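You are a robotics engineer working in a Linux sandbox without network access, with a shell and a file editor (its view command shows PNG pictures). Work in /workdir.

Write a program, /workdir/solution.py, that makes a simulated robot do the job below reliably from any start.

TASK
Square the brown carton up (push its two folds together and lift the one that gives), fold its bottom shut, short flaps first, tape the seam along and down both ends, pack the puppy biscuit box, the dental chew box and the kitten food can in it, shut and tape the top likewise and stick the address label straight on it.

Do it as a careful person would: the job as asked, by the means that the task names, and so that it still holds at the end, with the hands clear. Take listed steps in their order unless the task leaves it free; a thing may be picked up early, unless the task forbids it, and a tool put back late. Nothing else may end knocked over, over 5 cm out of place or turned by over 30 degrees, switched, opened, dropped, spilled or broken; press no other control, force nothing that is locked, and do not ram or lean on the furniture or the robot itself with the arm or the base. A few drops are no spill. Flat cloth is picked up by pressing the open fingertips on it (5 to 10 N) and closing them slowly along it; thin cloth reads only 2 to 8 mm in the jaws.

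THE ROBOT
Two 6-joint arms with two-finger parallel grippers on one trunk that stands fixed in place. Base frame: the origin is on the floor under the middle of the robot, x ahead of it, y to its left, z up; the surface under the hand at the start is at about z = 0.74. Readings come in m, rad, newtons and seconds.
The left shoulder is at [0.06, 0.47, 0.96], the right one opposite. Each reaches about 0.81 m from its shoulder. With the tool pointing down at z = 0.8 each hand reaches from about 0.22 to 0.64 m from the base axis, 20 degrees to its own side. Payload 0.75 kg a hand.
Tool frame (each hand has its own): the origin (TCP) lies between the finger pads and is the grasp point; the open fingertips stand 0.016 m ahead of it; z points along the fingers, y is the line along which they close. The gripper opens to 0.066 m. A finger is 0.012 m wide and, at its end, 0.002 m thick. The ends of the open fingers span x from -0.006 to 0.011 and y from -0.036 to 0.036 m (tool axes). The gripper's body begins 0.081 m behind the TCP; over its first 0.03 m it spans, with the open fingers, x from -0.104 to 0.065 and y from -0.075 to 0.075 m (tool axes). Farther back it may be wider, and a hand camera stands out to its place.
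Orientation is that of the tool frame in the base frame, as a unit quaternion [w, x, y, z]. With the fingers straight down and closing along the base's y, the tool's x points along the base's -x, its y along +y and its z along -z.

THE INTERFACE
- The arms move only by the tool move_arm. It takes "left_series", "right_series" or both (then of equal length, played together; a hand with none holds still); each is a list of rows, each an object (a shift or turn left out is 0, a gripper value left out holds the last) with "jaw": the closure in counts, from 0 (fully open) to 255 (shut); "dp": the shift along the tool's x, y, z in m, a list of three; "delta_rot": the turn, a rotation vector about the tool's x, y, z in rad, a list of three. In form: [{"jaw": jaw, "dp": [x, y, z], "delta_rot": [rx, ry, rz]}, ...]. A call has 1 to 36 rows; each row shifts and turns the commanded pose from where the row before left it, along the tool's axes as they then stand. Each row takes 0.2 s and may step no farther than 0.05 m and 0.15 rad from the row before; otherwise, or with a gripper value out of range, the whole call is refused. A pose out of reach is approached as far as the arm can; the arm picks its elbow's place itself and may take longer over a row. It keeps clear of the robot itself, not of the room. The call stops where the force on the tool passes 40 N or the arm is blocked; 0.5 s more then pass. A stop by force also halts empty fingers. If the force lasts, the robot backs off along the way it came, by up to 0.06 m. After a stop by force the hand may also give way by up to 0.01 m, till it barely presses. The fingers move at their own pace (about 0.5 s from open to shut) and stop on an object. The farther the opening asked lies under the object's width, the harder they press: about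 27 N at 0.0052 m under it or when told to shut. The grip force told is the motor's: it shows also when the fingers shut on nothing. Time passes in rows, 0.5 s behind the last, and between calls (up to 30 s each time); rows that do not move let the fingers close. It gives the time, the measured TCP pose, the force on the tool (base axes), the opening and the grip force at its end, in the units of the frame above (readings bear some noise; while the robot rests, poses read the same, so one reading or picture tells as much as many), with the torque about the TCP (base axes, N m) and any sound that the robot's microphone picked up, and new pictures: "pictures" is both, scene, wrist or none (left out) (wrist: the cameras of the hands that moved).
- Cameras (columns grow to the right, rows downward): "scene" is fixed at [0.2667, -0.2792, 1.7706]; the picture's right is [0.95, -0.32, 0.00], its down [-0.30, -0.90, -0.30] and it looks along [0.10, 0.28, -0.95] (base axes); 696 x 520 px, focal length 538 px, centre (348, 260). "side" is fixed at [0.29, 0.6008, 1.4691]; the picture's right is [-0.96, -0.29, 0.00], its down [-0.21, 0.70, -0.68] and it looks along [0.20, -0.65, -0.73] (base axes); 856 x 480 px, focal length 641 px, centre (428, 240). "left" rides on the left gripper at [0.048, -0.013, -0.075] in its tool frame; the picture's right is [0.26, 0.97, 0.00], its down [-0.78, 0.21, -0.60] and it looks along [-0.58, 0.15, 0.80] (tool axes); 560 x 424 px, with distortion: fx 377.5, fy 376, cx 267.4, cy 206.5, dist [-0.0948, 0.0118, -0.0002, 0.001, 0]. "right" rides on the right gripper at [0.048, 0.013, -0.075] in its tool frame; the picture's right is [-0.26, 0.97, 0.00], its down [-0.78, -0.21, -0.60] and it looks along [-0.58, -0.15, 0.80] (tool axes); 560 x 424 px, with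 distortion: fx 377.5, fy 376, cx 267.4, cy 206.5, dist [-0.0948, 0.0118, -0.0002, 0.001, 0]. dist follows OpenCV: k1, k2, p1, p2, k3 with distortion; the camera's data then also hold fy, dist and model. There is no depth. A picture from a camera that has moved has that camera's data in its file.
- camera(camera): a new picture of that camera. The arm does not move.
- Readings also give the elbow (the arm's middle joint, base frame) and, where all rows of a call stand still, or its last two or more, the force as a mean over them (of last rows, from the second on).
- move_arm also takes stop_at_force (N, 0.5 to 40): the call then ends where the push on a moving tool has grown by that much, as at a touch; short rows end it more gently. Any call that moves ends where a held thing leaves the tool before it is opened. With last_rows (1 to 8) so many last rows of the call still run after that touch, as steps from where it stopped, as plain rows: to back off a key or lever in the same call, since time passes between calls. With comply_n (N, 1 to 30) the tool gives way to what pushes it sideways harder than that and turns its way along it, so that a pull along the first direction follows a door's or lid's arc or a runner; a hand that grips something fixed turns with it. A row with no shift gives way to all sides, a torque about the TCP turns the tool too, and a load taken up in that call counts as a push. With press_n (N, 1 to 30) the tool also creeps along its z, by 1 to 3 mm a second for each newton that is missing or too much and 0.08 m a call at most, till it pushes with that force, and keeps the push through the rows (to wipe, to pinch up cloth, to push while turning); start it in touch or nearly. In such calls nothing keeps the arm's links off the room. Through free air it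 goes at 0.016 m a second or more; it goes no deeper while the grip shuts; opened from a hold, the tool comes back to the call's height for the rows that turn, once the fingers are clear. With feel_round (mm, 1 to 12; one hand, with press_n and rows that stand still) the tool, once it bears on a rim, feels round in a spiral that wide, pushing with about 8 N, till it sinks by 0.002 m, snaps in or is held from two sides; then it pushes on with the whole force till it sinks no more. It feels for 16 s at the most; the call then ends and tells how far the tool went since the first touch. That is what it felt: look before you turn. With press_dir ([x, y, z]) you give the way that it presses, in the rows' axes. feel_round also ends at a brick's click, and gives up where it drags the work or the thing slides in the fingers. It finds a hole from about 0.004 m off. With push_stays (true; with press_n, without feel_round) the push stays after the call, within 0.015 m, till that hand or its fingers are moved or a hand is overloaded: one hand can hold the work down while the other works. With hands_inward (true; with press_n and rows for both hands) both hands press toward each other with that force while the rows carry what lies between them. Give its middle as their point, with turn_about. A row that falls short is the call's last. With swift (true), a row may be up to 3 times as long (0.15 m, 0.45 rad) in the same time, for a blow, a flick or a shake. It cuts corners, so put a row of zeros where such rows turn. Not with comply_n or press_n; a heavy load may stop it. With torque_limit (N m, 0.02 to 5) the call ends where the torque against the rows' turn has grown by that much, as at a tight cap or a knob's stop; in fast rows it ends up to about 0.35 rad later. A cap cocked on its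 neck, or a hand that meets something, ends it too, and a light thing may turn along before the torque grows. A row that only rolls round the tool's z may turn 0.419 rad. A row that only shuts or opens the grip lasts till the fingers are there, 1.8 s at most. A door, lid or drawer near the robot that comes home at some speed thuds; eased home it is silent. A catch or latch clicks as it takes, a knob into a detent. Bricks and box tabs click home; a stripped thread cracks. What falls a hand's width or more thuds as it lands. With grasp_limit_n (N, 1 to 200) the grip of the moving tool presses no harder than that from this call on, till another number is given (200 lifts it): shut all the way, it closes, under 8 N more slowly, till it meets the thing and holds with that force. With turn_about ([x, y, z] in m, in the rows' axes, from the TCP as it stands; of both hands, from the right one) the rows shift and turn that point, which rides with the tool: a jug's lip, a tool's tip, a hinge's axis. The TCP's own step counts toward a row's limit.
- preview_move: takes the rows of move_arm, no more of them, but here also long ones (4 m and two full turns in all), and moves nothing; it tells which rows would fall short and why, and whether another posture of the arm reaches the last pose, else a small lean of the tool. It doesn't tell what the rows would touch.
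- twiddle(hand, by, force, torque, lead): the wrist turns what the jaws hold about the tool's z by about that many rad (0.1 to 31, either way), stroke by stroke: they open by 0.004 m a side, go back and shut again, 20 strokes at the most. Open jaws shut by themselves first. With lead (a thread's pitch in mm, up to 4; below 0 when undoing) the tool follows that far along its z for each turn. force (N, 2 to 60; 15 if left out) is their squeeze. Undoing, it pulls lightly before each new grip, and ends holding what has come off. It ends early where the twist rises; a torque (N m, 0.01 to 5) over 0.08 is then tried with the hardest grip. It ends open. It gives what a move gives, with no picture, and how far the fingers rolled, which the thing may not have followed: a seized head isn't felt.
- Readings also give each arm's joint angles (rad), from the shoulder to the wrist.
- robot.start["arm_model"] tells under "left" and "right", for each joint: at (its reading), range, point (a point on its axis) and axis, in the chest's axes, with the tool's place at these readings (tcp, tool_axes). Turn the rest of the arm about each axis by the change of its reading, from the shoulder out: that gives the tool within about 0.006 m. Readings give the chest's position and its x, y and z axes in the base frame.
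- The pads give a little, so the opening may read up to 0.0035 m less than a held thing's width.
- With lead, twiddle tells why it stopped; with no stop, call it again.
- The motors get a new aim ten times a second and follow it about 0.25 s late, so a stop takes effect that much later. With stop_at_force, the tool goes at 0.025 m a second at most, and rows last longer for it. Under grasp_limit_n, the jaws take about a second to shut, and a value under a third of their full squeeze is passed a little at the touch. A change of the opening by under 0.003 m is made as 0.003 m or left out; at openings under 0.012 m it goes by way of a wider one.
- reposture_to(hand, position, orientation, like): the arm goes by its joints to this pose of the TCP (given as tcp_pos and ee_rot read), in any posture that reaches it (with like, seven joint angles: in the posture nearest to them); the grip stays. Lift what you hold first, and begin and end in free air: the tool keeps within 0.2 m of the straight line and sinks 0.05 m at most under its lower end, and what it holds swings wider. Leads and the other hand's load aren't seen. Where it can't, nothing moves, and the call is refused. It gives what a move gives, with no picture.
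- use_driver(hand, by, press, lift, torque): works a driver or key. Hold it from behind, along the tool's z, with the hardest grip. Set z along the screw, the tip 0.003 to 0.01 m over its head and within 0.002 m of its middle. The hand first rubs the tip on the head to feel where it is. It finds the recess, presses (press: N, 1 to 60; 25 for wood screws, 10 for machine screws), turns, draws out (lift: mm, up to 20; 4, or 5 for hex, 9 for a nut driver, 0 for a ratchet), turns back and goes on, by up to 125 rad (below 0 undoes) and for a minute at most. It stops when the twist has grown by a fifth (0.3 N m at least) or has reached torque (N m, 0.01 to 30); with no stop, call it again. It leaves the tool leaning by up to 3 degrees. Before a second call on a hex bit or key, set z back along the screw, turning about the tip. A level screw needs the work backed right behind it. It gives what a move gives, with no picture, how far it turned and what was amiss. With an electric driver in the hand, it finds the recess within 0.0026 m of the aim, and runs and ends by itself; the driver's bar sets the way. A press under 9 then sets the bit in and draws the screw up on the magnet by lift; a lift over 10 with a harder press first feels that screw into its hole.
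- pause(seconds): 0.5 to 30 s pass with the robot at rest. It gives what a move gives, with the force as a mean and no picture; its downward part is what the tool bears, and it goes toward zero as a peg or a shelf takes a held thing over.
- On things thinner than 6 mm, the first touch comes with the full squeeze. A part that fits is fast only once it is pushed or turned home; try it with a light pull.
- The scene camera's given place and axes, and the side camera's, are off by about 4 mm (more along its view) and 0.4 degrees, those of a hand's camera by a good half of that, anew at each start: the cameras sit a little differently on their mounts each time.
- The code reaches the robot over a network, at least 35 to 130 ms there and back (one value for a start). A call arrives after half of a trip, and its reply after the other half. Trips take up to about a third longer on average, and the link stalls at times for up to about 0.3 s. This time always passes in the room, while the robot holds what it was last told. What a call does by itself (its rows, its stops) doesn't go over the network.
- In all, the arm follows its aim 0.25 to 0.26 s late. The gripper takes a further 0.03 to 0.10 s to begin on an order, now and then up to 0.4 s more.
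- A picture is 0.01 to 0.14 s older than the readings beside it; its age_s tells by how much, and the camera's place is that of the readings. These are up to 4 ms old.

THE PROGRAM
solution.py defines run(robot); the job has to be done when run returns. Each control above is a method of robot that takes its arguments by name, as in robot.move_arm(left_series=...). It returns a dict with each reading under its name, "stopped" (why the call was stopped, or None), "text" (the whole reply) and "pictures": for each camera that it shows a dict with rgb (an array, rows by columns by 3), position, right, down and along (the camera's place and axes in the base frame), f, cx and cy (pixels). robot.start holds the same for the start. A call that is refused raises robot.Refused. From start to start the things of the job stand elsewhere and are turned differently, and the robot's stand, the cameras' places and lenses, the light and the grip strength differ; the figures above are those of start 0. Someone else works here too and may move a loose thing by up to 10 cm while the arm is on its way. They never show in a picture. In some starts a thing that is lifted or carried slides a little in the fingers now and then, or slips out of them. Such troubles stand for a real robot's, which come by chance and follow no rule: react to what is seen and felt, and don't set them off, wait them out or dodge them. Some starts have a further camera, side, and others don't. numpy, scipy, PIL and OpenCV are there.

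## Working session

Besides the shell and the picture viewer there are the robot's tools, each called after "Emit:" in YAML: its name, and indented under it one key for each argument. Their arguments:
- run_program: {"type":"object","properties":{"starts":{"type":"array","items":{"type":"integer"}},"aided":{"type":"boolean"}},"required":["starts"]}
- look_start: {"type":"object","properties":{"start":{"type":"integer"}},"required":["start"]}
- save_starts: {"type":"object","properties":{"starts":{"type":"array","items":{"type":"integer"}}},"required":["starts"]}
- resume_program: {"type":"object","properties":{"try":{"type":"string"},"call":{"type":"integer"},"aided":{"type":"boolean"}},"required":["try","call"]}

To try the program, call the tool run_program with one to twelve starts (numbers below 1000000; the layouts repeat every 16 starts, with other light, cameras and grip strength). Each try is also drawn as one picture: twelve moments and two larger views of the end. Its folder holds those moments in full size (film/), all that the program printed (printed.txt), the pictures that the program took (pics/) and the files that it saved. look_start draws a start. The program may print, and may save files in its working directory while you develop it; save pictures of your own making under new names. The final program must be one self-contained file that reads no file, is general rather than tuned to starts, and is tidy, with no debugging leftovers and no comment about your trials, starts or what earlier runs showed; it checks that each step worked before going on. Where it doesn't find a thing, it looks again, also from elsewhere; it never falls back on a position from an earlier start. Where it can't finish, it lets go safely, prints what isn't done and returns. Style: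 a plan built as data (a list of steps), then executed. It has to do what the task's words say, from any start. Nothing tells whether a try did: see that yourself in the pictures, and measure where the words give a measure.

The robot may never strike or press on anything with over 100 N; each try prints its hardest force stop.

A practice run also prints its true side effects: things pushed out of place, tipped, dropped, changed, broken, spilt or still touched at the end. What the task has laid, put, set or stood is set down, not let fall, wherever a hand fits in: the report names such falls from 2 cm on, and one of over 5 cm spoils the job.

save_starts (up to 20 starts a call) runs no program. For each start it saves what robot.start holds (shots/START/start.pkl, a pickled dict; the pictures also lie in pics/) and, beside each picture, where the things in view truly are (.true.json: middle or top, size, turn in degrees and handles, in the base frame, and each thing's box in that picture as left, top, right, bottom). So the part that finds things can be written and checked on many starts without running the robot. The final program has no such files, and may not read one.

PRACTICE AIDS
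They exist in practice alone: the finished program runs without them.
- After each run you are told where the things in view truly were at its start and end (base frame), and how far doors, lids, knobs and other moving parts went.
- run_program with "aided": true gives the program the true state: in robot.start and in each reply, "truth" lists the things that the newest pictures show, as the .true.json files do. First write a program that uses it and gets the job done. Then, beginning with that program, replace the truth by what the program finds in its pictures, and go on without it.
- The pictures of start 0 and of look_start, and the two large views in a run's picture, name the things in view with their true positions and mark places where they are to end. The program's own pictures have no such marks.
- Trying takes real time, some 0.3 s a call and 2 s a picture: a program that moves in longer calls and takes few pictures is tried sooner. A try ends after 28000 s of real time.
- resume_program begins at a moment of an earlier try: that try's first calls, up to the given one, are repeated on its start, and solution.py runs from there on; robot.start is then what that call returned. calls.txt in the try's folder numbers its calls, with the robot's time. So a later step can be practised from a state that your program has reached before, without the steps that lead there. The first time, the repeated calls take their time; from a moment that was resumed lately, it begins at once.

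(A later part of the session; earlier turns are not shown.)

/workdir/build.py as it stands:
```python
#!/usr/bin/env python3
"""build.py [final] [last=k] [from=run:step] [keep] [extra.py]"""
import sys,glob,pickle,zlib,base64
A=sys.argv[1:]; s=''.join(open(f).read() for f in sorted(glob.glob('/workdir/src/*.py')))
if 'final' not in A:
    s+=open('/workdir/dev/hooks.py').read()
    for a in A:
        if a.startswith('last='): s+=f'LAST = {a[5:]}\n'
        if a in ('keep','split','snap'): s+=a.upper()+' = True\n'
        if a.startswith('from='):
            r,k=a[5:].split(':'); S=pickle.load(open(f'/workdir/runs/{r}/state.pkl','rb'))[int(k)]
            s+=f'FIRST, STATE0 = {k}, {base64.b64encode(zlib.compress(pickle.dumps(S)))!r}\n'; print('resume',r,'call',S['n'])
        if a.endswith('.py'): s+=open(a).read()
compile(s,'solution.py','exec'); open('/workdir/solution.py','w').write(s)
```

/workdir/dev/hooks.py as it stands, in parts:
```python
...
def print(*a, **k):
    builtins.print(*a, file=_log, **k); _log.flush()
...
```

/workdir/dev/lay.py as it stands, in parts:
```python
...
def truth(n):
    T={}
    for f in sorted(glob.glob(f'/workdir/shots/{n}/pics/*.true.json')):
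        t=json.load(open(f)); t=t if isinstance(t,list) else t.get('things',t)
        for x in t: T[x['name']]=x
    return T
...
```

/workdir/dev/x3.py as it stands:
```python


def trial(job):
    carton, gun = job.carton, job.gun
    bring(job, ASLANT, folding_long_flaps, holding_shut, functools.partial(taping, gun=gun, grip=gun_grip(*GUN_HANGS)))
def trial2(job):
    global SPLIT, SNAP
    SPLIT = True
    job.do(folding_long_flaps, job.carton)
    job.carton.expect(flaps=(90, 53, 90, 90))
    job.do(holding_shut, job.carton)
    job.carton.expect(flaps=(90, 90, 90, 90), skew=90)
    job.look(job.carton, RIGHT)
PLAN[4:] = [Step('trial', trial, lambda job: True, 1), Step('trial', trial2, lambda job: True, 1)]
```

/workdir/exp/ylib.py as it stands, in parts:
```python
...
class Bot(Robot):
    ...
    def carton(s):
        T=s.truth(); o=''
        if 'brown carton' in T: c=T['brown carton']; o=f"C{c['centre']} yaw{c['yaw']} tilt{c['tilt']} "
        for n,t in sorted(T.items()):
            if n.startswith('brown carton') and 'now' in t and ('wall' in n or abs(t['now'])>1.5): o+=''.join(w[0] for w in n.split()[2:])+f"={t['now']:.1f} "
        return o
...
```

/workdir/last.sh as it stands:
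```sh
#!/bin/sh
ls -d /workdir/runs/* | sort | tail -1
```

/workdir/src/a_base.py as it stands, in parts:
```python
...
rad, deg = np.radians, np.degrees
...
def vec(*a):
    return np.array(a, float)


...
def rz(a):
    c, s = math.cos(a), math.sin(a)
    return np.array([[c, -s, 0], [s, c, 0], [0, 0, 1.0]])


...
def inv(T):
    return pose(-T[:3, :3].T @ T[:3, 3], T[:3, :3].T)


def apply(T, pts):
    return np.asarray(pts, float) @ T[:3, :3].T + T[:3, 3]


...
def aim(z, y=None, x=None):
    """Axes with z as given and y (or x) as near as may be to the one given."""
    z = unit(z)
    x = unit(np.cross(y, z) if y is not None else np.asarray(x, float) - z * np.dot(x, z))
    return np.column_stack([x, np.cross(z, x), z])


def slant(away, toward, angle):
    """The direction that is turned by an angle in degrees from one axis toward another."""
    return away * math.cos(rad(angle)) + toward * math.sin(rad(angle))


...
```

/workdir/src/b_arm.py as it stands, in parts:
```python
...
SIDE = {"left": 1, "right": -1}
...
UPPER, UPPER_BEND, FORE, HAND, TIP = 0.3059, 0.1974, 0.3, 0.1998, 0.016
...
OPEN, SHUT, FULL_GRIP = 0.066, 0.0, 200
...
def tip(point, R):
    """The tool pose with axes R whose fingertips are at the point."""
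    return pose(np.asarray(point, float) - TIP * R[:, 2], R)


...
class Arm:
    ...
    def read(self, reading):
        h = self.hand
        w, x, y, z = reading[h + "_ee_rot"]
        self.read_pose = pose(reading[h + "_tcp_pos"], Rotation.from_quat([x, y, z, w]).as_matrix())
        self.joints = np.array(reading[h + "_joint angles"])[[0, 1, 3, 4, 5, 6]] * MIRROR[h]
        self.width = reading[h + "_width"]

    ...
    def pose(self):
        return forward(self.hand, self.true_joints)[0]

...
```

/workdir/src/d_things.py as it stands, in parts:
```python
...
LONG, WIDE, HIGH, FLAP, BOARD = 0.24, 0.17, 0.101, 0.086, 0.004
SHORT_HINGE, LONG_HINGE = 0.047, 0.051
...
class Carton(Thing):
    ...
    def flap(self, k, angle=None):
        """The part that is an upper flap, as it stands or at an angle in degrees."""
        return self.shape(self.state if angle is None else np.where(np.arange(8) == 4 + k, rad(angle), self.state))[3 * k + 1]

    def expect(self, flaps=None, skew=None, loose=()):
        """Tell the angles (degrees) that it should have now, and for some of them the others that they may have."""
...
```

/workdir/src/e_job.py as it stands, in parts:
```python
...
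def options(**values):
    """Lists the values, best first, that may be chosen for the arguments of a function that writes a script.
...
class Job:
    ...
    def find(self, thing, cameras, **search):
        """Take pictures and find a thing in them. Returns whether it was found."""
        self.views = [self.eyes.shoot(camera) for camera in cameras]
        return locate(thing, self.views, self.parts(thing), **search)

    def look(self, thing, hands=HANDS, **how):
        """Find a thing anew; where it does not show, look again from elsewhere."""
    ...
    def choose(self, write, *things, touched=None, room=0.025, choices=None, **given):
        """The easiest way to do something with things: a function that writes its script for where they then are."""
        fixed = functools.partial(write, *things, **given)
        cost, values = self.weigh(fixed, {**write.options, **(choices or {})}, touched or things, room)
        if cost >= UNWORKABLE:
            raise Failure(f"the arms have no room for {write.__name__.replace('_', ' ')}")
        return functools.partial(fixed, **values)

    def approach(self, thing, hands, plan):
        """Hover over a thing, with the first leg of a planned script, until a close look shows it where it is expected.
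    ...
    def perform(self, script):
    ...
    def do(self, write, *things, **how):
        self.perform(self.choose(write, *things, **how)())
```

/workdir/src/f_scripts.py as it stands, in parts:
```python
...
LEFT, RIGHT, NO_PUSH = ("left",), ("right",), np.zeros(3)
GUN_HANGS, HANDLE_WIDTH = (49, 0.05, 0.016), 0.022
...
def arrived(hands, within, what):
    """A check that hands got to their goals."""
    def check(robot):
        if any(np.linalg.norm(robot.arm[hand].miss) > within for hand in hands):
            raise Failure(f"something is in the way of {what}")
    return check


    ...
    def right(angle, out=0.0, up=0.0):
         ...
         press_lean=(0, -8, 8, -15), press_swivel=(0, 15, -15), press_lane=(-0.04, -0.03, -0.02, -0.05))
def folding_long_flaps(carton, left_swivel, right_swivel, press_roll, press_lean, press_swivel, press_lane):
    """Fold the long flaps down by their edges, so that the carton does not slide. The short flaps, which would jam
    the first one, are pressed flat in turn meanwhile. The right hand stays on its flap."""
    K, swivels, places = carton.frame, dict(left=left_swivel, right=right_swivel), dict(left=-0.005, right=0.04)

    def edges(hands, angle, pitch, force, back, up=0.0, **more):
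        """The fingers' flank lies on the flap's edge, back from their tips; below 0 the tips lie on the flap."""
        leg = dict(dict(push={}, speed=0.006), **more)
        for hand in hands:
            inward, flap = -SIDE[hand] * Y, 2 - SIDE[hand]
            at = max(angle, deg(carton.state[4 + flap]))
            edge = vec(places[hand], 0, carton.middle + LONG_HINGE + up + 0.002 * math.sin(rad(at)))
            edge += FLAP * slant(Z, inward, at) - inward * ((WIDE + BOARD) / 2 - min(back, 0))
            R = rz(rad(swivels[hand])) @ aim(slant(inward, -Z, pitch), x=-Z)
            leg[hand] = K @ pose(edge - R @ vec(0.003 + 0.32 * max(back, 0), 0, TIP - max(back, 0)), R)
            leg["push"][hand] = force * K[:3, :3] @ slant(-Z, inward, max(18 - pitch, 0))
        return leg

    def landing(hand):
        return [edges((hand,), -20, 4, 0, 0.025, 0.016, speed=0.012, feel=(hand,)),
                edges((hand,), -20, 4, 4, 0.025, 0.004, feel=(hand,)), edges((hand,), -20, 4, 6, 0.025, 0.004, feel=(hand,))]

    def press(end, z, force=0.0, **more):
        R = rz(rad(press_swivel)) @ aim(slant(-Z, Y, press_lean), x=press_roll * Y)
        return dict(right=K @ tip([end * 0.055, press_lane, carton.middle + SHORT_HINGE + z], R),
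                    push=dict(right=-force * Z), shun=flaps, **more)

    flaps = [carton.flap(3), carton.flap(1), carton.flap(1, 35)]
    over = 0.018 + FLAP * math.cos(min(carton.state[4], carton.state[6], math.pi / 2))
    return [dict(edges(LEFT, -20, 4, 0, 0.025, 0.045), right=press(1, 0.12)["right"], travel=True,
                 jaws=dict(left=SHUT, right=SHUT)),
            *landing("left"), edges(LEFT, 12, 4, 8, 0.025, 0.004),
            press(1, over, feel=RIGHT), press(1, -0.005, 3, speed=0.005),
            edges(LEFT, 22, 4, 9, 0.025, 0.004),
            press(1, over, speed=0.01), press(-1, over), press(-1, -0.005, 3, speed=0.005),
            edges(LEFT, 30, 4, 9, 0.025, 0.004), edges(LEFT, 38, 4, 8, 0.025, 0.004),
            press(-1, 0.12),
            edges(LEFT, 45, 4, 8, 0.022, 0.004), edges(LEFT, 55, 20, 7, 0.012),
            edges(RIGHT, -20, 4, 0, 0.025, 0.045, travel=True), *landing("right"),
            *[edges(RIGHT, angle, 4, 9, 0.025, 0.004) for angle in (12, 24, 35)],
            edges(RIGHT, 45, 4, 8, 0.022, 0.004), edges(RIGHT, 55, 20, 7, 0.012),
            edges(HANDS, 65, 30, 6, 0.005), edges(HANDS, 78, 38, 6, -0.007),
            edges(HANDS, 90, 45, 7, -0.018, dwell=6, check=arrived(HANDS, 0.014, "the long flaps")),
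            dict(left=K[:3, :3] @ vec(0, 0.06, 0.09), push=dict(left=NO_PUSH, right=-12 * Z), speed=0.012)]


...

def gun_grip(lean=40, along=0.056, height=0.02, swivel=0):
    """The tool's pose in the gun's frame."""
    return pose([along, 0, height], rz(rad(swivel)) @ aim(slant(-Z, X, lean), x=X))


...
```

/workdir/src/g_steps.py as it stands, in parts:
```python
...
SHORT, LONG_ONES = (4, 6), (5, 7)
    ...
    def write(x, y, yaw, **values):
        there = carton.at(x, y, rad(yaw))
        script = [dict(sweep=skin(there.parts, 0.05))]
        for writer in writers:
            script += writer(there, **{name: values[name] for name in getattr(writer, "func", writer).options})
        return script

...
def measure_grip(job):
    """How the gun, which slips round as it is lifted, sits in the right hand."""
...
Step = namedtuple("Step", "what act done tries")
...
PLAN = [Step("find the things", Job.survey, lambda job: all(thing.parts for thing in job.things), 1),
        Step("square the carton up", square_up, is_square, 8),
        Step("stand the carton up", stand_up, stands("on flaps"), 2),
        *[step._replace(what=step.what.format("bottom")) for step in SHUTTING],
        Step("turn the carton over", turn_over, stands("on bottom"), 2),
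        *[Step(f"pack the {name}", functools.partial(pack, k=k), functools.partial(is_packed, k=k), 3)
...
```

```bash
cd /workdir; python3 - <<'E'
p='src/f_scripts.py'; s=open(p).read()
a=s.index('def folding_long_flaps'); b=s.index('def gun_grip')
new='''def folding_long_flaps(carton, left_swivel, right_swivel, press_roll, press_lean, press_swivel, press_lane):
    """Bend the long flaps down in turn, by their edges, so that the carton does not slide. The short flaps, which
    would jam the first one, are pressed flat one after the other meanwhile."""
    K, swivels = carton.frame, dict(left=left_swivel, right=right_swivel)

    def edge(hand, angle, force=0.0, up=0.0, **more):
        """The flank of the fingers lies on the flap's edge."""
        inward, at = -SIDE[hand] * Y, max(angle, deg(carton.state[6 - SIDE[hand]]))
        pitch = np.interp(at, (38, 55, 86), (4, 20, 44))
        R = rz(rad(swivels[hand])) @ aim(slant(inward, -Z, pitch), x=-Z)
        point = (carton.middle + LONG_HINGE + up) * Z - inward * (WIDE + BOARD) / 2
        point += FLAP * slant(Z, inward, at) + BOARD / 2 * math.sin(rad(at)) * Z
        return {hand: K @ pose(point - R @ vec(0.012, 0, TIP - 0.016), R), "speed": 0.006,
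                "push": {hand: force * K[:3, :3] @ slant(-Z, inward, max(18 - pitch, 0))}, **more}

    def landing(hand):
        return [edge(hand, -20, up=0.012, speed=0.012, feel=(hand,)), edge(hand, -20, 5, feel=(hand,)), edge(hand, 12, 8)]

    def finishing(hand):
        return [*[edge(hand, angle, 5.5) for angle in (46, 55, 65, 76)],
                edge(hand, 86, 5.5, dwell=22, check=arrived((hand,), 0.016, "a long flap")),
                edge(hand, 72, 2), edge(hand, 58), edge(hand, 46),
                {hand: K[:3, :3] @ vec(0, 0.05 * SIDE[hand], 0.06), "speed": 0.015}]

    def press(end, z, force=0.0, **more):
        R = rz(rad(press_swivel)) @ aim(slant(-Z, Y, press_lean), x=press_roll * Y)
        return dict(right=K @ tip([end * 0.055, press_lane, carton.middle + SHORT_HINGE + z], R),
                    push=dict(right=-force * Z), shun=flaps, **more)

    flaps = [carton.flap(3), carton.flap(1), carton.flap(1, 35)]
    over = 0.018 + FLAP * math.cos(min(carton.state[4], carton.state[6], math.pi / 2))
    return [dict(edge("left", -20, up=0.04), right=press(1, 0.12)["right"], travel=True, jaws=dict(left=SHUT, right=SHUT)),
            *landing("left"),
            press(1, over, feel=RIGHT), press(1, -0.003, 3, speed=0.005), edge("left", 22, 9),
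            press(1, over, speed=0.01), press(-1, over), press(-1, -0.003, 3, speed=0.005),
            edge("left", 30, 9), edge("left", 38, 7.5),
            press(-1, 0.12), *finishing("left"),
            edge("right", -20, up=0.04, travel=True), *landing("right"),
            edge("right", 24, 8), edge("right", 36, 7), *finishing("right")]


@options(hold_roll=(1, -1), hold_pitch=(45, 55, 38), hold_swivel=(0, -15, 15))
def holding_shut(carton, hold_roll, hold_pitch, hold_swivel):
    """Press both long flaps shut with the open left hand, at the near end of the seam."""
    def left(z, force=0.0, **more):
        R = rz(rad(hold_swivel)) @ aim(slant(X, -Z, hold_pitch), x=hold_roll * Z)
        return dict(dict(left=carton.frame @ tip([-0.09, 0, carton.top + 0.002 + z], R), push=dict(left=-force * Z),
                         speed=0.005), **more)

    return [left(0.1, travel=True, jaws=dict(left=OPEN)), left(0.07, speed=0.012, feel=LEFT),
            left(0.045), left(0.033, 4), left(0.018, 8), left(0, 10),
            left(0, 20, dwell=1, feel=LEFT, check=arrived(LEFT, 0.015, "holding the flaps shut"))]


'''
s=s[:a]+new+s[b:]
open(p,'w').write(s)
E
sed -i 's/job.carton.expect(flaps=(90, 53, 90, 90))/job.carton.expect(flaps=(88, 50, 88, 50))/' dev/x3.py; sed -i 's/carton.expect(flaps=(90, 53, 90, 90))/carton.expect(flaps=(88, 50, 88, 50))/' src/g_steps.py
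./build.py from=097_start7:5 dev/x3.py
```

```text
resume 097_start7 call 121
```

Emit:
resume_program:
  try: "097_start7"
  call: 121
  aided: true

```text
start 7: the program ran to its end; ended at 301 s after 48 calls; force stops 0; side effects: wj carton back bottom is still touched; wj carton front bottom is still touched; picture: runs/100_start7/film.png
truly, at the start (base frame, m): brown carton middle [0.444, -0.113, 0.742], turned -96.0 degrees; puppy biscuit box middle [0.48, 0.149, 0.759], turned 88.0 degrees; brown carton inside top [0.4, -0.109, 0.828], turned -96.0 degrees; dental chew box middle [0.335, 0.221, 0.756], turned 1.0 degrees; kitten food can middle [0.356, 0.087, 0.759], turned 114.0 degrees; address label middle [0.595, 0.13, 0.815], turned -105.0 degrees; blue ball middle [0.389, 0.301, 0.762], turned -90.0 degrees; orange ball middle [0.327, 0.301, 0.762], turned -90.0 degrees; brown carton front bottom flap middle [0.351, -0.104, 0.742], turned to 0.0 degrees (shut 90.0, open 0.0); brown carton left bottom flap middle [0.358, -0.069, 0.749], turned to 0.0 degrees (shut 90.0, open 0.0); brown carton back bottom flap middle [0.335, -0.273, 0.752], turned to 0.0 degrees (shut 90.0, open 0.0); brown carton left wall middle [0.448, -0.078, 0.749], turned to 2.0 degrees (shut 90.0, open 0.0); yellow ball middle [0.389, 0.363, 0.762], turned -90.0 degrees; thumb nut middle [0.47, 0.27, 0.747], turned -90.0 degrees; green ball middle [0.327, 0.363, 0.762], turned -90.0 degrees; ball stand middle [0.358, 0.332, 0.744], turned -90.0 degrees
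truly, at the end (base frame, m): brown carton middle [0.341, -0.223, 0.876], turned -27.0 degrees; puppy biscuit box middle [0.48, 0.149, 0.759], turned 88.0 degrees; brown carton inside top [0.38, -0.145, 0.921], turned -27.0 degrees; dental chew box middle [0.335, 0.221, 0.756], turned 1.0 degrees; kitten food can middle [0.356, 0.087, 0.759], turned 114.0 degrees; address label middle [0.595, 0.13, 0.815], turned -105.0 degrees; brown carton left bottom flap middle [0.311, -0.111, 0.923], turned to 90.0 degrees (shut 90.0, open 0.0); brown carton left wall middle [0.272, -0.091, 0.876], turned to 89.1 degrees (shut 90.0, open 0.0); brown carton front bottom flap middle [0.36, -0.184, 0.927], turned to 90.3 degrees (shut 90.0, open 0.0); brown carton back bottom flap middle [0.402, -0.107, 0.927], turned to 90.3 degrees (shut 90.0, open 0.0); brown carton back wall middle [0.421, -0.068, 0.876], turned to 90.9 degrees (shut 90.0, open 0.0); brown carton left top flap middle [0.272, -0.091, 0.786], turned to 0.0 degrees (shut 90.0, open 0.0); brown carton right bottom flap middle [0.452, -0.18, 0.923], turned to 90.0 degrees (shut 90.0, open 0.0); brown carton front top flap middle [0.342, -0.221, 0.783], turned to 2.9 degrees (shut 90.0, open 0.0); brown carton back top flap middle [0.421, -0.068, 0.783], turned to -0.2 degrees (shut 90.0, open 0.0); brown carton right wall middle [0.49, -0.2, 0.876], turned to 89.1 degrees (shut 90.0, open 0.0)
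truly, parts that move: brown carton front bottom flap turns from 90 (shut) to 0 (open) degrees: 0 at the start, 0 to 90.3 on the way, 90.3 at the end; brown carton left bottom flap turns from 90 (shut) to 0 (open) degrees: 0 at the start, 0 to 99.8 on the way, 90 at the end; brown carton back bottom flap turns from 90 (shut) to 0 (open) degrees: 0 at the start, -0.3 to 90.3 on the way, 90.3 at the end; brown carton left wall turns from 90 (shut) to 0 (open) degrees: 2 at the start, 2 to 89.8 on the way, 89.1 at the end; brown carton right bottom flap turns from 90 (shut) to 0 (open) degrees: 72.7 at the start, 72.7 to 99 on the way, 90 at the end; brown carton back wall turns from 90 (shut) to 0 (open) degrees: 92.3 at the start, 90.2 to 92.3 on the way, 90.9 at the end; brown carton right wall turns from 90 (shut) to 0 (open) degrees: 87.7 at the start, 87.7 to 89.8 on the way, 89.1 at the end; brown carton front top flap turns from 90 (shut) to 0 (open) degrees: 1.4 at the start, -2.1 to 4.5 on the way, 2.9 at the end
```

```bash
cd /workdir; d=$(./last.sh); cut -c1-170 $d/log.txt
```

```text
STEP 5 trial [121] t=0
  plan folding_long_flaps 0.7 left_swivel:15
   .[123] l[416,-80,1037] m[0,0,0] F[0,0,1] w0 C[341,-219,876] y-26 t90 wall=88 lb=73 rb=73  
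   .[124] l[416,-80,1025] m[-1,0,3] F[1,-1,8] w0 C[341,-219,876] y-26 t90 wall=88 lb=73 rb=73  
   .[125] l[407,-98,1023] m[0,1,2] F[-2,5,10] w0 C[342,-227,876] y-27 t90 wall=90 bb=7 bt=-4 lb=73 rb=73  
   .[126] l[407,-98,1023] m[0,1,2] F[-2,5,10] w0 r[412,-203,970] m[0,0,-1] F[0,0,1] w0 C[342,-227,876] y-27 t90 wall=90 bb=8 bt=-4 ft=3 lb=73 rb=73  
   .[127] l[407,-98,1023] m[-1,-1,3] F[-2,5,10] w0 r[412,-203,921] m[-2,-1,-3] F[1,0,3] w0 C[342,-227,876] y-27 t90 wall=90 bb=8 bt=-4 ft=3 lb=73 rb=99  
   .[128] l[401,-111,1019] m[3,1,6] F[-2,6,13] w0 r[412,-203,921] m[-2,-1,-3] F[0,0,2] w0 C[341,-229,876] y-26 t90 wall=88 bb=14 bt=-5 ft=4 lb=74 rb=99  
   .[129] l[401,-111,1019] m[3,1,5] F[-1,5,14] w0 r[412,-203,970] m[-2,0,1] F[0,1,-2] w0 C[340,-230,876] y-26 t90 wall=88 bb=14 bt=-5 ft=4 lb=74 rb=87  
   .[130] l[401,-111,1019] m[3,1,6] F[0,4,13] w0 r[313,-155,970] m[-2,0,2] F[3,3,0] w0 C[340,-230,876] y-26 t90 wall=88 bb=14 bt=-5 ft=4 lb=74 rb=87  
   .[131] l[401,-111,1019] m[3,1,5] F[0,3,12] w0 r[313,-155,921] m[-2,0,-2] F[-1,1,3] w0 C[340,-230,876] y-26 t90 wall=88 bb=14 bt=-5 ft=4 lb=99 rb=87  
   .[132] l[396,-120,1014] m[2,0,7] F[-1,3,13] w0 r[313,-155,921] m[-2,0,-3] F[2,0,2] w0 C[340,-230,876] y-26 t90 wall=88 bb=22 bt=-5 ft=4 lb=99 rb=87  
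   .[133] l[392,-129,1008] m[1,-1,6] F[1,0,10] w0 r[313,-155,921] m[-2,0,-3] F[0,0,2] w0 C[342,-226,876] y-26 t90 wall=89 bb=33 lb=100 rb=88  
   .[134] l[392,-129,1008] m[1,-1,4] F[1,0,10] w0 r[313,-155,1044] m[-4,0,0] F[1,-1,-1] w0 C[343,-224,876] y-26 t90 wall=89 bb=36 lb=84 rb=88  
   .[135] l[388,-138,998] m[2,0,2] F[-1,1,7] w0 C[345,-221,876] y-26 t90 wall=89 bb=45 lb=86 rb=88  
   .[136] l[384,-147,985] m[1,0,0] F[-3,2,6] w0 C[345,-220,876] y-26 t90 wall=89 bb=56 bt=3 lb=87 rb=89  
   .[137] l[381,-155,969] m[0,1,-5] F[-3,2,4] w0 C[345,-217,876] y-26 t90 wall=89 bb=70 bt=4 lb=88 rb=89  
   .[138] l[378,-160,951] m[0,1,-8] F[0,1,4] w0 C[345,-217,876] y-26 t90 wall=89 bb=83 bt=4 lb=89 rb=90  
   .[139] l[377,-162,934] m[2,2,-3] F[-1,2,5] w0 C[345,-217,876] y-26 t90 wall=89 bb=90 bt=4 lb=90 rb=90  
   .[140] l[379,-158,958] m[1,1,4] F[2,-4,0] w0 C[344,-218,876] y-26 t90 wall=88 bb=71 lb=88 rb=89  
   .[141] l[383,-150,980] m[2,2,5] F[4,-6,0] w0 C[344,-218,876] y-26 t90 wall=88 bb=55 lb=86 rb=89  
   .[142] l[388,-138,998] m[1,1,5] F[4,-4,-1] w0 C[344,-218,876] y-26 t90 wall=88 bb=51 lb=86 rb=89  
   .[143] l[410,-93,1058] m[2,1,7] F[3,-3,-1] w0 C[344,-218,876] y-26 t90 wall=88 bb=51 lb=86 rb=89  
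   .[145] r[350,-206,1037] m[-2,1,-1] F[0,0,1] w0 C[344,-218,876] y-26 t90 wall=88 bb=51 lb=86 rb=89  
   .[146] r[350,-206,1025] m[-1,1,3] F[-2,0,9] w0 C[344,-218,876] y-26 t90 wall=88 bb=51 lb=86 rb=89  
   .[147] r[357,-190,1023] m[-3,0,2] F[-2,-2,10] w0 C[345,-216,876] y-26 t90 wall=88 bb=50 fb=10 lb=86 rb=89  
   .[148] r[365,-175,1018] m[-1,0,4] F[-2,-2,11] w0 C[347,-214,876] y-27 t90 wall=89 bb=50 fb=20 lb=86 rb=88  
   .[149] r[372,-161,1010] m[-1,0,3] F[-2,0,11] w0 C[345,-217,876] y-27 t90 wall=89 bb=50 fb=34 lb=87 rb=88  
   .[150] r[377,-150,998] m[-1,-2,7] F[-1,-1,6] w0 C[345,-217,876] y-27 t90 wall=89 bb=50 fb=42 lb=87 rb=88  
   .[151] r[381,-141,985] m[-1,-2,6] F[-2,0,6] w0 C[345,-217,876] y-27 t90 wall=89 bb=50 fb=52 lb=88 rb=88  
   .[152] r[385,-134,969] m[-1,-2,-2] F[0,0,4] w0 C[343,-222,876] y-27 t90 wall=90 bb=50 fb=69 ft=4 lb=89 rb=88  
   .[153] r[388,-129,951] m[-1,-3,-3] F[-2,-1,4] w0 C[342,-223,876] y-27 t90 wall=90 bb=50 fb=80 ft=4 lb=89 rb=89  
   .[154] r[389,-127,934] m[-1,-3,-3] F[-1,-2,4] w0 C[342,-222,876] y-27 t90 wall=89 bb=50 fb=90 ft=4 lb=90 rb=90  
   .[155] r[387,-130,958] m[-2,-1,1] F[2,2,1] w0 C[342,-221,876] y-27 t90 wall=89 bb=50 fb=73 lb=89 rb=88  
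   .[156] r[383,-139,980] m[-1,-1,4] F[2,2,0] w0 C[342,-221,876] y-27 t90 wall=89 bb=50 fb=56 lb=88 rb=88  
   .[157] r[377,-150,998] m[-2,0,0] F[0,1,2] w0 C[342,-221,876] y-27 t90 wall=89 bb=50 fb=51 lb=88 rb=88  
   .[158] r[355,-195,1058] m[-2,-2,4] F[1,1,-2] w0 C[342,-221,876] y-27 t90 wall=89 bb=50 fb=51 lb=88 rb=88  
  plan holding_shut 0.0 
   .[160] l[299,-104,1002] m[2,0,-2] F[-1,-1,2] w66 C[342,-221,876] y-27 t90 wall=89 bb=50 fb=51 lb=88 rb=88  
   .[161] l[299,-104,977] m[2,0,2] F[1,0,2] w66 C[342,-221,876] y-27 t90 wall=89 bb=50 fb=51 lb=88 rb=88  
   .[162] l[299,-104,965] m[0,0,-3] F[0,-1,5] w66 C[342,-221,876] y-27 t90 wall=89 bb=61 fb=63 lb=88 rb=88  
   .[163] l[299,-104,950] m[1,3,-6] F[1,-1,8] w66 C[342,-221,877] y-27 t90 wall=89 bb=78 fb=80 lb=89 rb=89  
   .[164] l[299,-104,932] m[-1,0,0] F[-2,1,16] w64 C[341,-223,876] y-27 t90 wall=89 bb=90 fb=90 ft=3 lb=90 rb=90  
   .[165] l[299,-104,932] m[-1,0,1] F[0,2,27] w64 C[341,-223,876] y-27 t90 wall=89 bb=90 fb=90 ft=3 lb=90 rb=90  
  see[169] brown carton q0.82/1 [379,-145] [-26,90,90,90,90,90] err[-2,1,1] 0.7 | C[341,-223,876] y-27 t90 wall=89 bb=90 fb=90 ft=3 lb=90 rb=90 
ALL DONE
END [169] t=300.8
```

```bash
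cd /workdir; cat > dev/x3.py <<'E'


def t6(job):
    gun = job.gun
    job.perform(job.approach(gun, RIGHT, lambda: job.choose(taking_the_gun, gun))()[1:])
    job.perform(job.choose(taping, job.carton, gun, grip=gun_grip(*GUN_HANGS))()[:1])
    grip = measure_grip(job)
    g = job.robot.link.truth.get('red tape gun'); print(g)
    G = job.robot.right.pose @ inv(grip); print('grip', grip[:3, 3], deg(math.atan2(grip[0, 2], -grip[2, 2])), 'handle', apply(G, [0, 0, 0.029]), G[:3, 0])
    job.perform(job.choose(taping, job.carton, gun, grip=grip)())
    job.carton.taped = "snap" in job.robot.heard
    job.do(laying_the_gun_down, gun)
    job.find(gun, RIGHT)
    job.carton.expect(loose=[(k, (50, 70)) for k in LONG_ONES])
    job.look(job.carton)
PLAN[4:] = [Step('trial', t6, lambda job: True, 1)] * 3
E
./build.py from=100_start7:6 keep dev/x3.py
```

```text
resume 100_start7 call 169
```

Emit:
resume_program:
  try: "100_start7"
  call: 169
  aided: true

```text
start 7: the program ran to its end; ended at 430 s after 55 calls; force stops 0; side effects: none; picture: runs/101_start7/film.png
truly, at the start (base frame, m): brown carton middle [0.444, -0.113, 0.742], turned -96.0 degrees; puppy biscuit box middle [0.48, 0.149, 0.759], turned 88.0 degrees; brown carton inside top [0.4, -0.109, 0.828], turned -96.0 degrees; dental chew box middle [0.335, 0.221, 0.756], turned 1.0 degrees; kitten food can middle [0.356, 0.087, 0.759], turned 114.0 degrees; address label middle [0.595, 0.13, 0.815], turned -105.0 degrees; blue ball middle [0.389, 0.301, 0.762], turned -90.0 degrees; orange ball middle [0.327, 0.301, 0.762], turned -90.0 degrees; brown carton front bottom flap middle [0.351, -0.104, 0.742], turned to 0.0 degrees (shut 90.0, open 0.0); brown carton left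 bottom flap middle [0.358, -0.069, 0.749], turned to 0.0 degrees (shut 90.0, open 0.0); brown carton back bottom flap middle [0.335, -0.273, 0.752], turned to 0.0 degrees (shut 90.0, open 0.0); brown carton left wall middle [0.448, -0.078, 0.749], turned to 2.0 degrees (shut 90.0, open 0.0); yellow ball middle [0.389, 0.363, 0.762], turned -90.0 degrees; thumb nut middle [0.47, 0.27, 0.747], turned -90.0 degrees; green ball middle [0.327, 0.363, 0.762], turned -90.0 degrees; ball stand middle [0.358, 0.332, 0.744], turned -90.0 degrees
truly, at the end (base frame, m): brown carton middle [0.34, -0.213, 0.876], turned -27.0 degrees; puppy biscuit box middle [0.48, 0.149, 0.759], turned 88.0 degrees; brown carton inside top [0.38, -0.136, 0.921], turned -27.0 degrees; dental chew box middle [0.335, 0.221, 0.756], turned 1.0 degrees; kitten food can middle [0.356, 0.087, 0.759], turned 114.0 degrees; address label middle [0.595, 0.13, 0.815], turned -105.0 degrees; brown carton left bottom flap middle [0.311, -0.101, 0.923], turned to 90.0 degrees (shut 90.0, open 0.0); brown carton front bottom flap middle [0.36, -0.175, 0.927], turned to 90.2 degrees (shut 90.0, open 0.0); brown carton back bottom flap middle [0.402, -0.098, 0.927], turned to 90.3 degrees (shut 90.0, open 0.0); brown carton left wall middle [0.273, -0.081, 0.876], turned to 89.1 degrees (shut 90.0, open 0.0); brown carton back wall middle [0.422, -0.06, 0.876], turned to 90.9 degrees (shut 90.0, open 0.0); brown carton right bottom flap middle [0.451, -0.172, 0.923], turned to 90.0 degrees (shut 90.0, open 0.0); brown carton front top flap middle [0.34, -0.214, 0.783], turned to -0.8 degrees (shut 90.0, open 0.0); brown carton right wall middle [0.489, -0.192, 0.876], turned to 89.1 degrees (shut 90.0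, open 0.0); brown carton left top flap middle [0.273, -0.081, 0.787], turned to -0.0 degrees (shut 90.0, open 0.0); brown carton back top flap middle [0.421, -0.061, 0.783], turned to 1.4 degrees (shut 90.0, open 0.0)
truly, parts that move: brown carton front bottom flap turns from 90 (shut) to 0 (open) degrees: 0 at the start, 0 to 90.3 on the way, 90.2 at the end; brown carton left bottom flap turns from 90 (shut) to 0 (open) degrees: 0 at the start, 0 to 99.8 on the way, 90 at the end; brown carton back bottom flap turns from 90 (shut) to 0 (open) degrees: 0 at the start, -0.3 to 90.3 on the way, 90.3 at the end; brown carton left wall turns from 90 (shut) to 0 (open) degrees: 2 at the start, 2 to 89.8 on the way, 89.1 at the end; brown carton right bottom flap turns from 90 (shut) to 0 (open) degrees: 72.7 at the start, 72.7 to 99 on the way, 90 at the end; brown carton back wall turns from 90 (shut) to 0 (open) degrees: 92.3 at the start, 90.2 to 92.3 on the way, 90.9 at the end; brown carton right wall turns from 90 (shut) to 0 (open) degrees: 87.7 at the start, 87.7 to 89.8 on the way, 89.1 at the end; brown carton front top flap turns from 90 (shut) to 0 (open) degrees: 1.4 at the start, -2.1 to 4.5 on the way, -0.8 at the end
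```

```bash
cd /workdir; d=$(./last.sh); cut -c1-250 $d/log.txt
```

```text
STEP 6 trial [169] t=0
  plan taking_the_gun 0.0 
  see[171] tape gun q0.68/1 [422,-539] 14 err[1,-1] 0.0 z0.769 t0
   .[172] l[299,-104,932] m[-1,0,1] F[-1,1,27] w64 r[486,-523,788] m[-4,0,-3] F[-1,0,2] w46 C[341,-222,876] y-27 t90 wall=89 bb=90 fb=90 ft=3 lb=90 rb=90  
   .[173] l[299,-104,932] m[-1,0,1] F[0,0,25] w64 r[486,-523,748] m[0,1,2] F[-4,1,6] w46 C[341,-222,876] y-27 t90 wall=89 bb=90 fb=90 ft=3 lb=90 rb=90  
   .[174] l[299,-104,932] m[0,0,1] F[-1,0,26] w64 r[486,-523,748] m[2,1,3] F[-2,0,4] w22 C[341,-222,876] y-27 t90 wall=89 bb=90 fb=90 ft=3 lb=90 rb=90  
   .[175] l[299,-104,932] m[-1,0,1] F[-1,3,27] w64 r[486,-523,758] m[0,1,-1] F[2,-1,-8] w22 C[341,-222,876] y-27 t90 wall=89 bb=90 fb=90 ft=3 lb=90 rb=90  
   .[176] l[299,-104,932] m[-1,0,1] F[-1,2,26] w64 r[486,-523,788] m[2,0,4] F[2,-1,-7] w22 C[341,-222,876] y-27 t90 wall=89 bb=90 fb=90 ft=3 lb=90 rb=90  
   .[177] l[299,-104,932] m[-1,0,1] F[0,1,27] w64 r[486,-523,848] m[5,-1,6] F[0,-1,-7] w22 C[341,-222,876] y-27 t90 wall=89 bb=90 fb=90 ft=3 lb=90 rb=90  
  plan taping 0.0 
{'name': 'red tape gun', 'centre': [0.58, -0.246, 1.099], 'size': [0.307, 0.125, 0.058], 'yaw': -113.0, 'tilt': 81, 'foot_top_z': [0.942, 1.256], 'handles': [[0.57, -0.226, 1.191]]}
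grip [0.059 0.    0.017] 41.28758596064095 handle [ 0.567 -0.228  1.198] [-0.056 -0.121 -0.991]
  plan taping 0.0 
   .[185] l[299,-104,932] m[-1,0,1] F[-1,2,27] w65 r[512,-210,874] m[-2,-1,-2] F[0,0,-2] w22 C[341,-222,876] y-27 t90 wall=89 bb=90 fb=90 ft=3 lb=90 rb=90  
   .[186] l[299,-104,932] m[-1,0,1] F[-1,2,26] w65 r[501,-205,874] m[-2,0,5] F[9,-2,-3] w22 C[341,-222,876] y-27 t90 wall=89 bb=90 fb=90 ft=3 lb=90 rb=90  
   .[187] l[299,-104,932] m[-1,0,0] F[-1,1,26] w65 r[501,-205,888] m[-1,4,3] F[5,-3,-7] w22 C[341,-222,876] y-27 t90 wall=89 bb=90 fb=90 ft=3 lb=90 rb=90  rip
   .[188] l[299,-104,932] m[-1,0,0] F[-2,2,26] w65 r[501,-205,903] m[-6,2,0] F[5,-3,-7] w23 C[341,-222,876] y-27 t90 wall=89 bb=90 fb=90 ft=3 lb=90 rb=90  rip
   .[189] l[299,-104,932] m[-1,0,0] F[-2,2,27] w65 r[501,-205,917] m[-7,3,0] F[5,-2,-6] w23 C[341,-222,876] y-27 t90 wall=89 bb=90 fb=90 ft=3 lb=90 rb=90  rip
   .[190] l[299,-104,932] m[-1,0,0] F[-2,2,27] w65 r[501,-205,925] m[-7,3,0] F[5,-2,-7] w23 C[341,-222,876] y-27 t90 wall=89 bb=90 fb=90 ft=3 lb=90 rb=90  
   .[191] l[299,-104,932] m[-1,0,0] F[-1,0,26] w65 r[482,-196,942] m[0,-10,-5] F[7,0,2] w23 C[341,-222,876] y-27 t90 wall=89 bb=90 fb=90 ft=3 lb=90 rb=90  rip
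   .[192] l[299,-104,932] m[-1,0,0] F[-2,0,26] w65 r[468,-189,941] m[4,-10,-9] F[8,0,1] w24 C[341,-222,876] y-27 t90 wall=89 bb=90 fb=90 ft=3 lb=90 rb=90  
   .[193] l[299,-104,932] m[-1,0,0] F[-2,1,27] w65 r[446,-178,942] m[-8,11,-3] F[4,1,5] w24 C[341,-222,876] y-27 t90 wall=89 bb=90 fb=90 ft=3 lb=90 rb=90  rip
   .[194] l[299,-104,932] m[-1,0,0] F[-1,1,26] w65 r[419,-165,942] m[-4,1,-3] F[3,1,3] w23 C[341,-222,876] y-27 t90 wall=89 bb=90 fb=90 ft=3 lb=90 rb=90  rip
   .[195] l[299,-104,932] m[-1,0,0] F[0,1,26] w65 r[392,-151,942] m[-1,0,-3] F[2,1,4] w23 C[341,-222,876] y-27 t90 wall=89 bb=90 fb=90 ft=3 lb=90 rb=90  rip
   .[196] l[299,-104,932] m[-1,0,0] F[-1,1,26] w65 r[365,-138,942] m[0,1,-2] F[3,2,4] w23 C[341,-222,876] y-27 t90 wall=89 bb=90 fb=90 ft=3 lb=90 rb=90  rip
   .[197] l[286,-97,967] m[0,0,4] F[1,0,-2] w66 r[365,-138,942] m[-3,3,-3] F[1,2,4] w23 C[340,-218,876] y-28 t90 wall=89 bb=90 bt=3 fb=90 lb=90 rb=90  
   .[199] l[381,-72,931] m[-3,-3,6] F[1,-2,29] w0 r[365,-138,942] m[-3,2,-2] F[1,1,4] w23 C[337,-222,876] y-28 t90 wall=89 bb=90 fb=90 lb=90 rb=90  
   .[200] l[381,-72,931] m[-1,4,6] F[2,-4,16] w0 r[338,-125,942] m[2,0,-2] F[3,2,4] w23 C[340,-217,876] y-28 t90 wall=89 bb=90 bt=4 fb=90 lb=90 rb=90  rip
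   .[201] l[381,-72,931] m[-1,4,6] F[2,-3,17] w0 r[316,-114,942] m[5,-1,-4] F[2,-1,8] w23 C[340,-216,876] y-28 t90 wall=89 bb=90 bt=4 fb=90 lb=90 rb=90  rip
   .[202] l[381,-72,931] m[-1,4,7] F[1,-2,17] w0 r[298,-105,942] m[-2,3,-6] F[1,-3,4] w23 C[340,-216,876] y-28 t90 wall=89 bb=90 bt=4 fb=90 lb=90 rb=90  rip
   .[203] l[381,-72,931] m[0,5,6] F[1,-3,17] w0 r[285,-98,941] m[-3,3,-9] F[1,-3,3] w23 C[340,-216,876] y-28 t90 wall=89 bb=90 bt=4 fb=90 lb=90 rb=90  rip
   .[204] l[381,-72,931] m[0,5,6] F[1,-4,18] w0 r[273,-92,942] m[-1,2,-11] F[0,-3,3] w23 C[341,-216,876] y-28 t90 wall=89 bb=90 bt=4 fb=90 lb=90 rb=90  rip
   .[205] l[381,-72,931] m[0,5,6] F[2,-3,18] w0 r[256,-84,925] m[11,-7,1] F[0,-3,1] w23 C[341,-216,876] y-28 t90 wall=89 bb=90 bt=4 fb=90 lb=90 rb=90  
   .[206] l[381,-72,931] m[0,5,6] F[1,-2,18] w0 r[256,-84,911] m[27,-9,12] F[-1,0,7] w24 C[341,-215,876] y-28 t90 wall=89 bb=90 bt=4 fb=90 lb=90 rb=90  rip
   .[207] l[381,-72,931] m[0,5,6] F[1,-3,17] w0 r[256,-84,897] m[32,-16,16] F[-1,3,10] w25 C[341,-215,876] y-28 t90 wall=89 bb=90 bt=5 fb=90 lb=90 rb=90  
   .[208] l[381,-72,931] m[0,5,6] F[2,-4,16] w0 r[256,-84,883] m[33,-16,23] F[0,2,13] w26 C[341,-215,876] y-28 t90 wall=89 bb=90 bt=5 fb=90 lb=90 rb=90  
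   .[209] l[381,-72,931] m[0,6,5] F[0,0,18] w0 r[256,-84,869] m[35,-16,30] F[-3,0,18] w28 C[341,-215,876] y-28 t90 wall=89 bb=90 bt=5 fb=90 lb=90 rb=90  
   .[211] l[381,-72,991] m[6,3,9] F[0,-1,-1] w0 r[162,-38,964] m[14,-12,-10] F[1,1,-6] w23 C[340,-213,876] y-27 t90 wall=89 bb=90 fb=90 lb=90 rb=90  rip, snap
  plan laying_the_gun_down 0.0 
   .[214] r[657,-512,818] m[-2,0,-1] F[-1,0,-2] w22 C[340,-213,876] y-27 t90 wall=89 bb=90 fb=90 lb=90 rb=90  
   .[215] r[486,-523,760] m[0,0,0] F[-2,0,1] w22 C[340,-213,876] y-27 t90 wall=89 bb=90 fb=90 lb=90 rb=90  
   .[216] r[486,-523,748] m[1,0,3] F[-5,1,10] w22 C[340,-213,876] y-27 t90 wall=89 bb=90 fb=90 lb=90 rb=90  
   .[217] r[486,-523,748] m[1,0,4] F[1,-1,0] w46 C[340,-213,876] y-27 t90 wall=89 bb=90 fb=90 lb=90 rb=90  
   .[218] r[486,-523,828] m[-1,-3,1] F[0,0,-2] w46 C[340,-213,876] y-27 t90 wall=89 bb=90 fb=90 lb=90 rb=90  
  see[219] tape gun q0.64/1 [426,-539] 14 err[2,-2] 0.3 z0.769 t0
  see[224] brown carton q0.70/1 [378,-136] [-27,90,90,77,90,72] err[-3,0,1] -0.1 | C[340,-213,876] y-27 t90 wall=89 bb=90 fb=90 lb=90 rb=90 
ALL DONE
END [224] t=429.6
```

```bash
cd /workdir; ls runs/101_start7/film runs/101_start7/pics | head -60; cat mont.py
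```

```text
runs/101_start7/film:
00_210s.png
01_224s.png
02_249s.png
03_262s.png
04_277s.png
05_308s.png
06_327s.png
07_352s.png
08_373s.png
09_398s.png
10_430s.png
11_430s.png

runs/101_start7/pics:
208_side.json
208_side.png
210_right.json
210_right.png
221_left.json
221_left.png
222_right.json
222_right.png
223_scene.json
223_scene.png
224_side.json
224_side.png
264_right.json
264_right.png
266_left.json
266_left.png
267_right.json
267_right.png
268_scene.json
268_scene.png
269_side.json
269_side.png
#!/usr/bin/env python3
"""mont.py out.png cols scale files... : labelled contact sheet"""
import sys,os
from PIL import Image, ImageDraw
out,cols,sc=sys.argv[1],int(sys.argv[2]),float(sys.argv[3]); fs=sys.argv[4:]
ims=[]
for f in fs:
    crop=None
    if '@' in f: f,c=f.split('@'); crop=tuple(map(int,c.split(',')))
    im=Image.open(f).convert('RGB')
    if crop: im=im.crop(crop)
    im=im.resize((int(im.width*sc),int(im.height*sc)),Image.LANCZOS)
    d=ImageDraw.Draw(im); d.rectangle((0,0,150,12),fill='black'); d.text((2,0),f.split('/')[-3][-9:]+' '+os.path.basename(f)[:-4] if f.count('/')>1 else os.path.basename(f),fill='yellow'); ims.append(im)
w=max(i.width for i in ims); h=max(i.height for i in ims); rows=(len(ims)+cols-1)//cols
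W=Image.new('RGB',(w*cols,h*rows))
for k,i in enumerate(ims): W.paste(i,((k%cols)*w,(k//cols)*h))
W.save(out)
```

View /workdir/runs/101_start7/film.png

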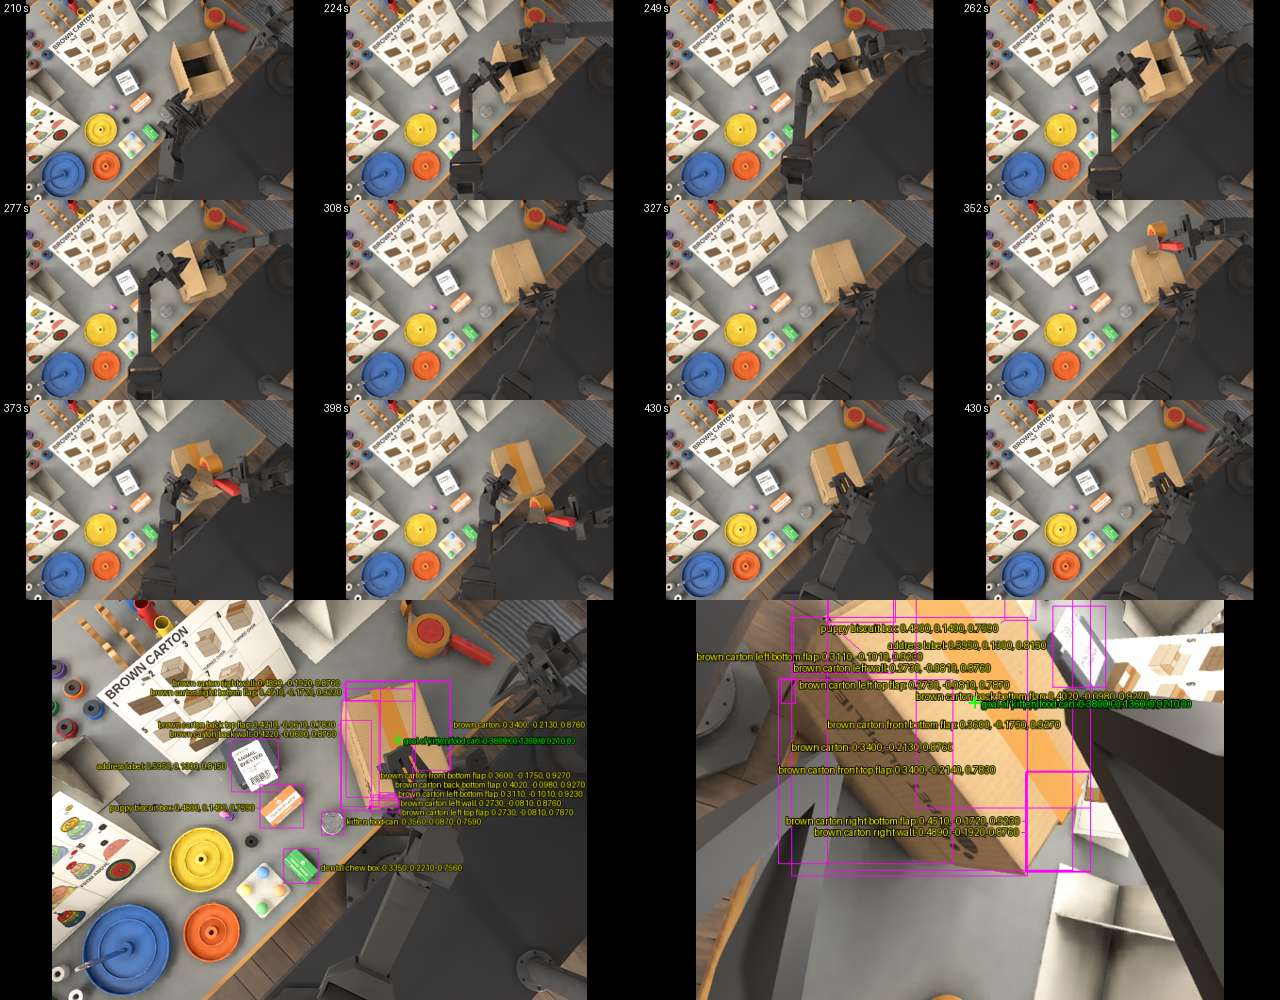

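```bash
cd /workdir; P=runs/101_start7/pics; ./mont.py v/m.png 3 0.85 $P/266_left.png $P/267_right.png $P/269_side.png@200,0,800,440 $P/221_left.png $P/222_right.png $P/224_side.png@200,0,800,440
```

```text
(no output)
```

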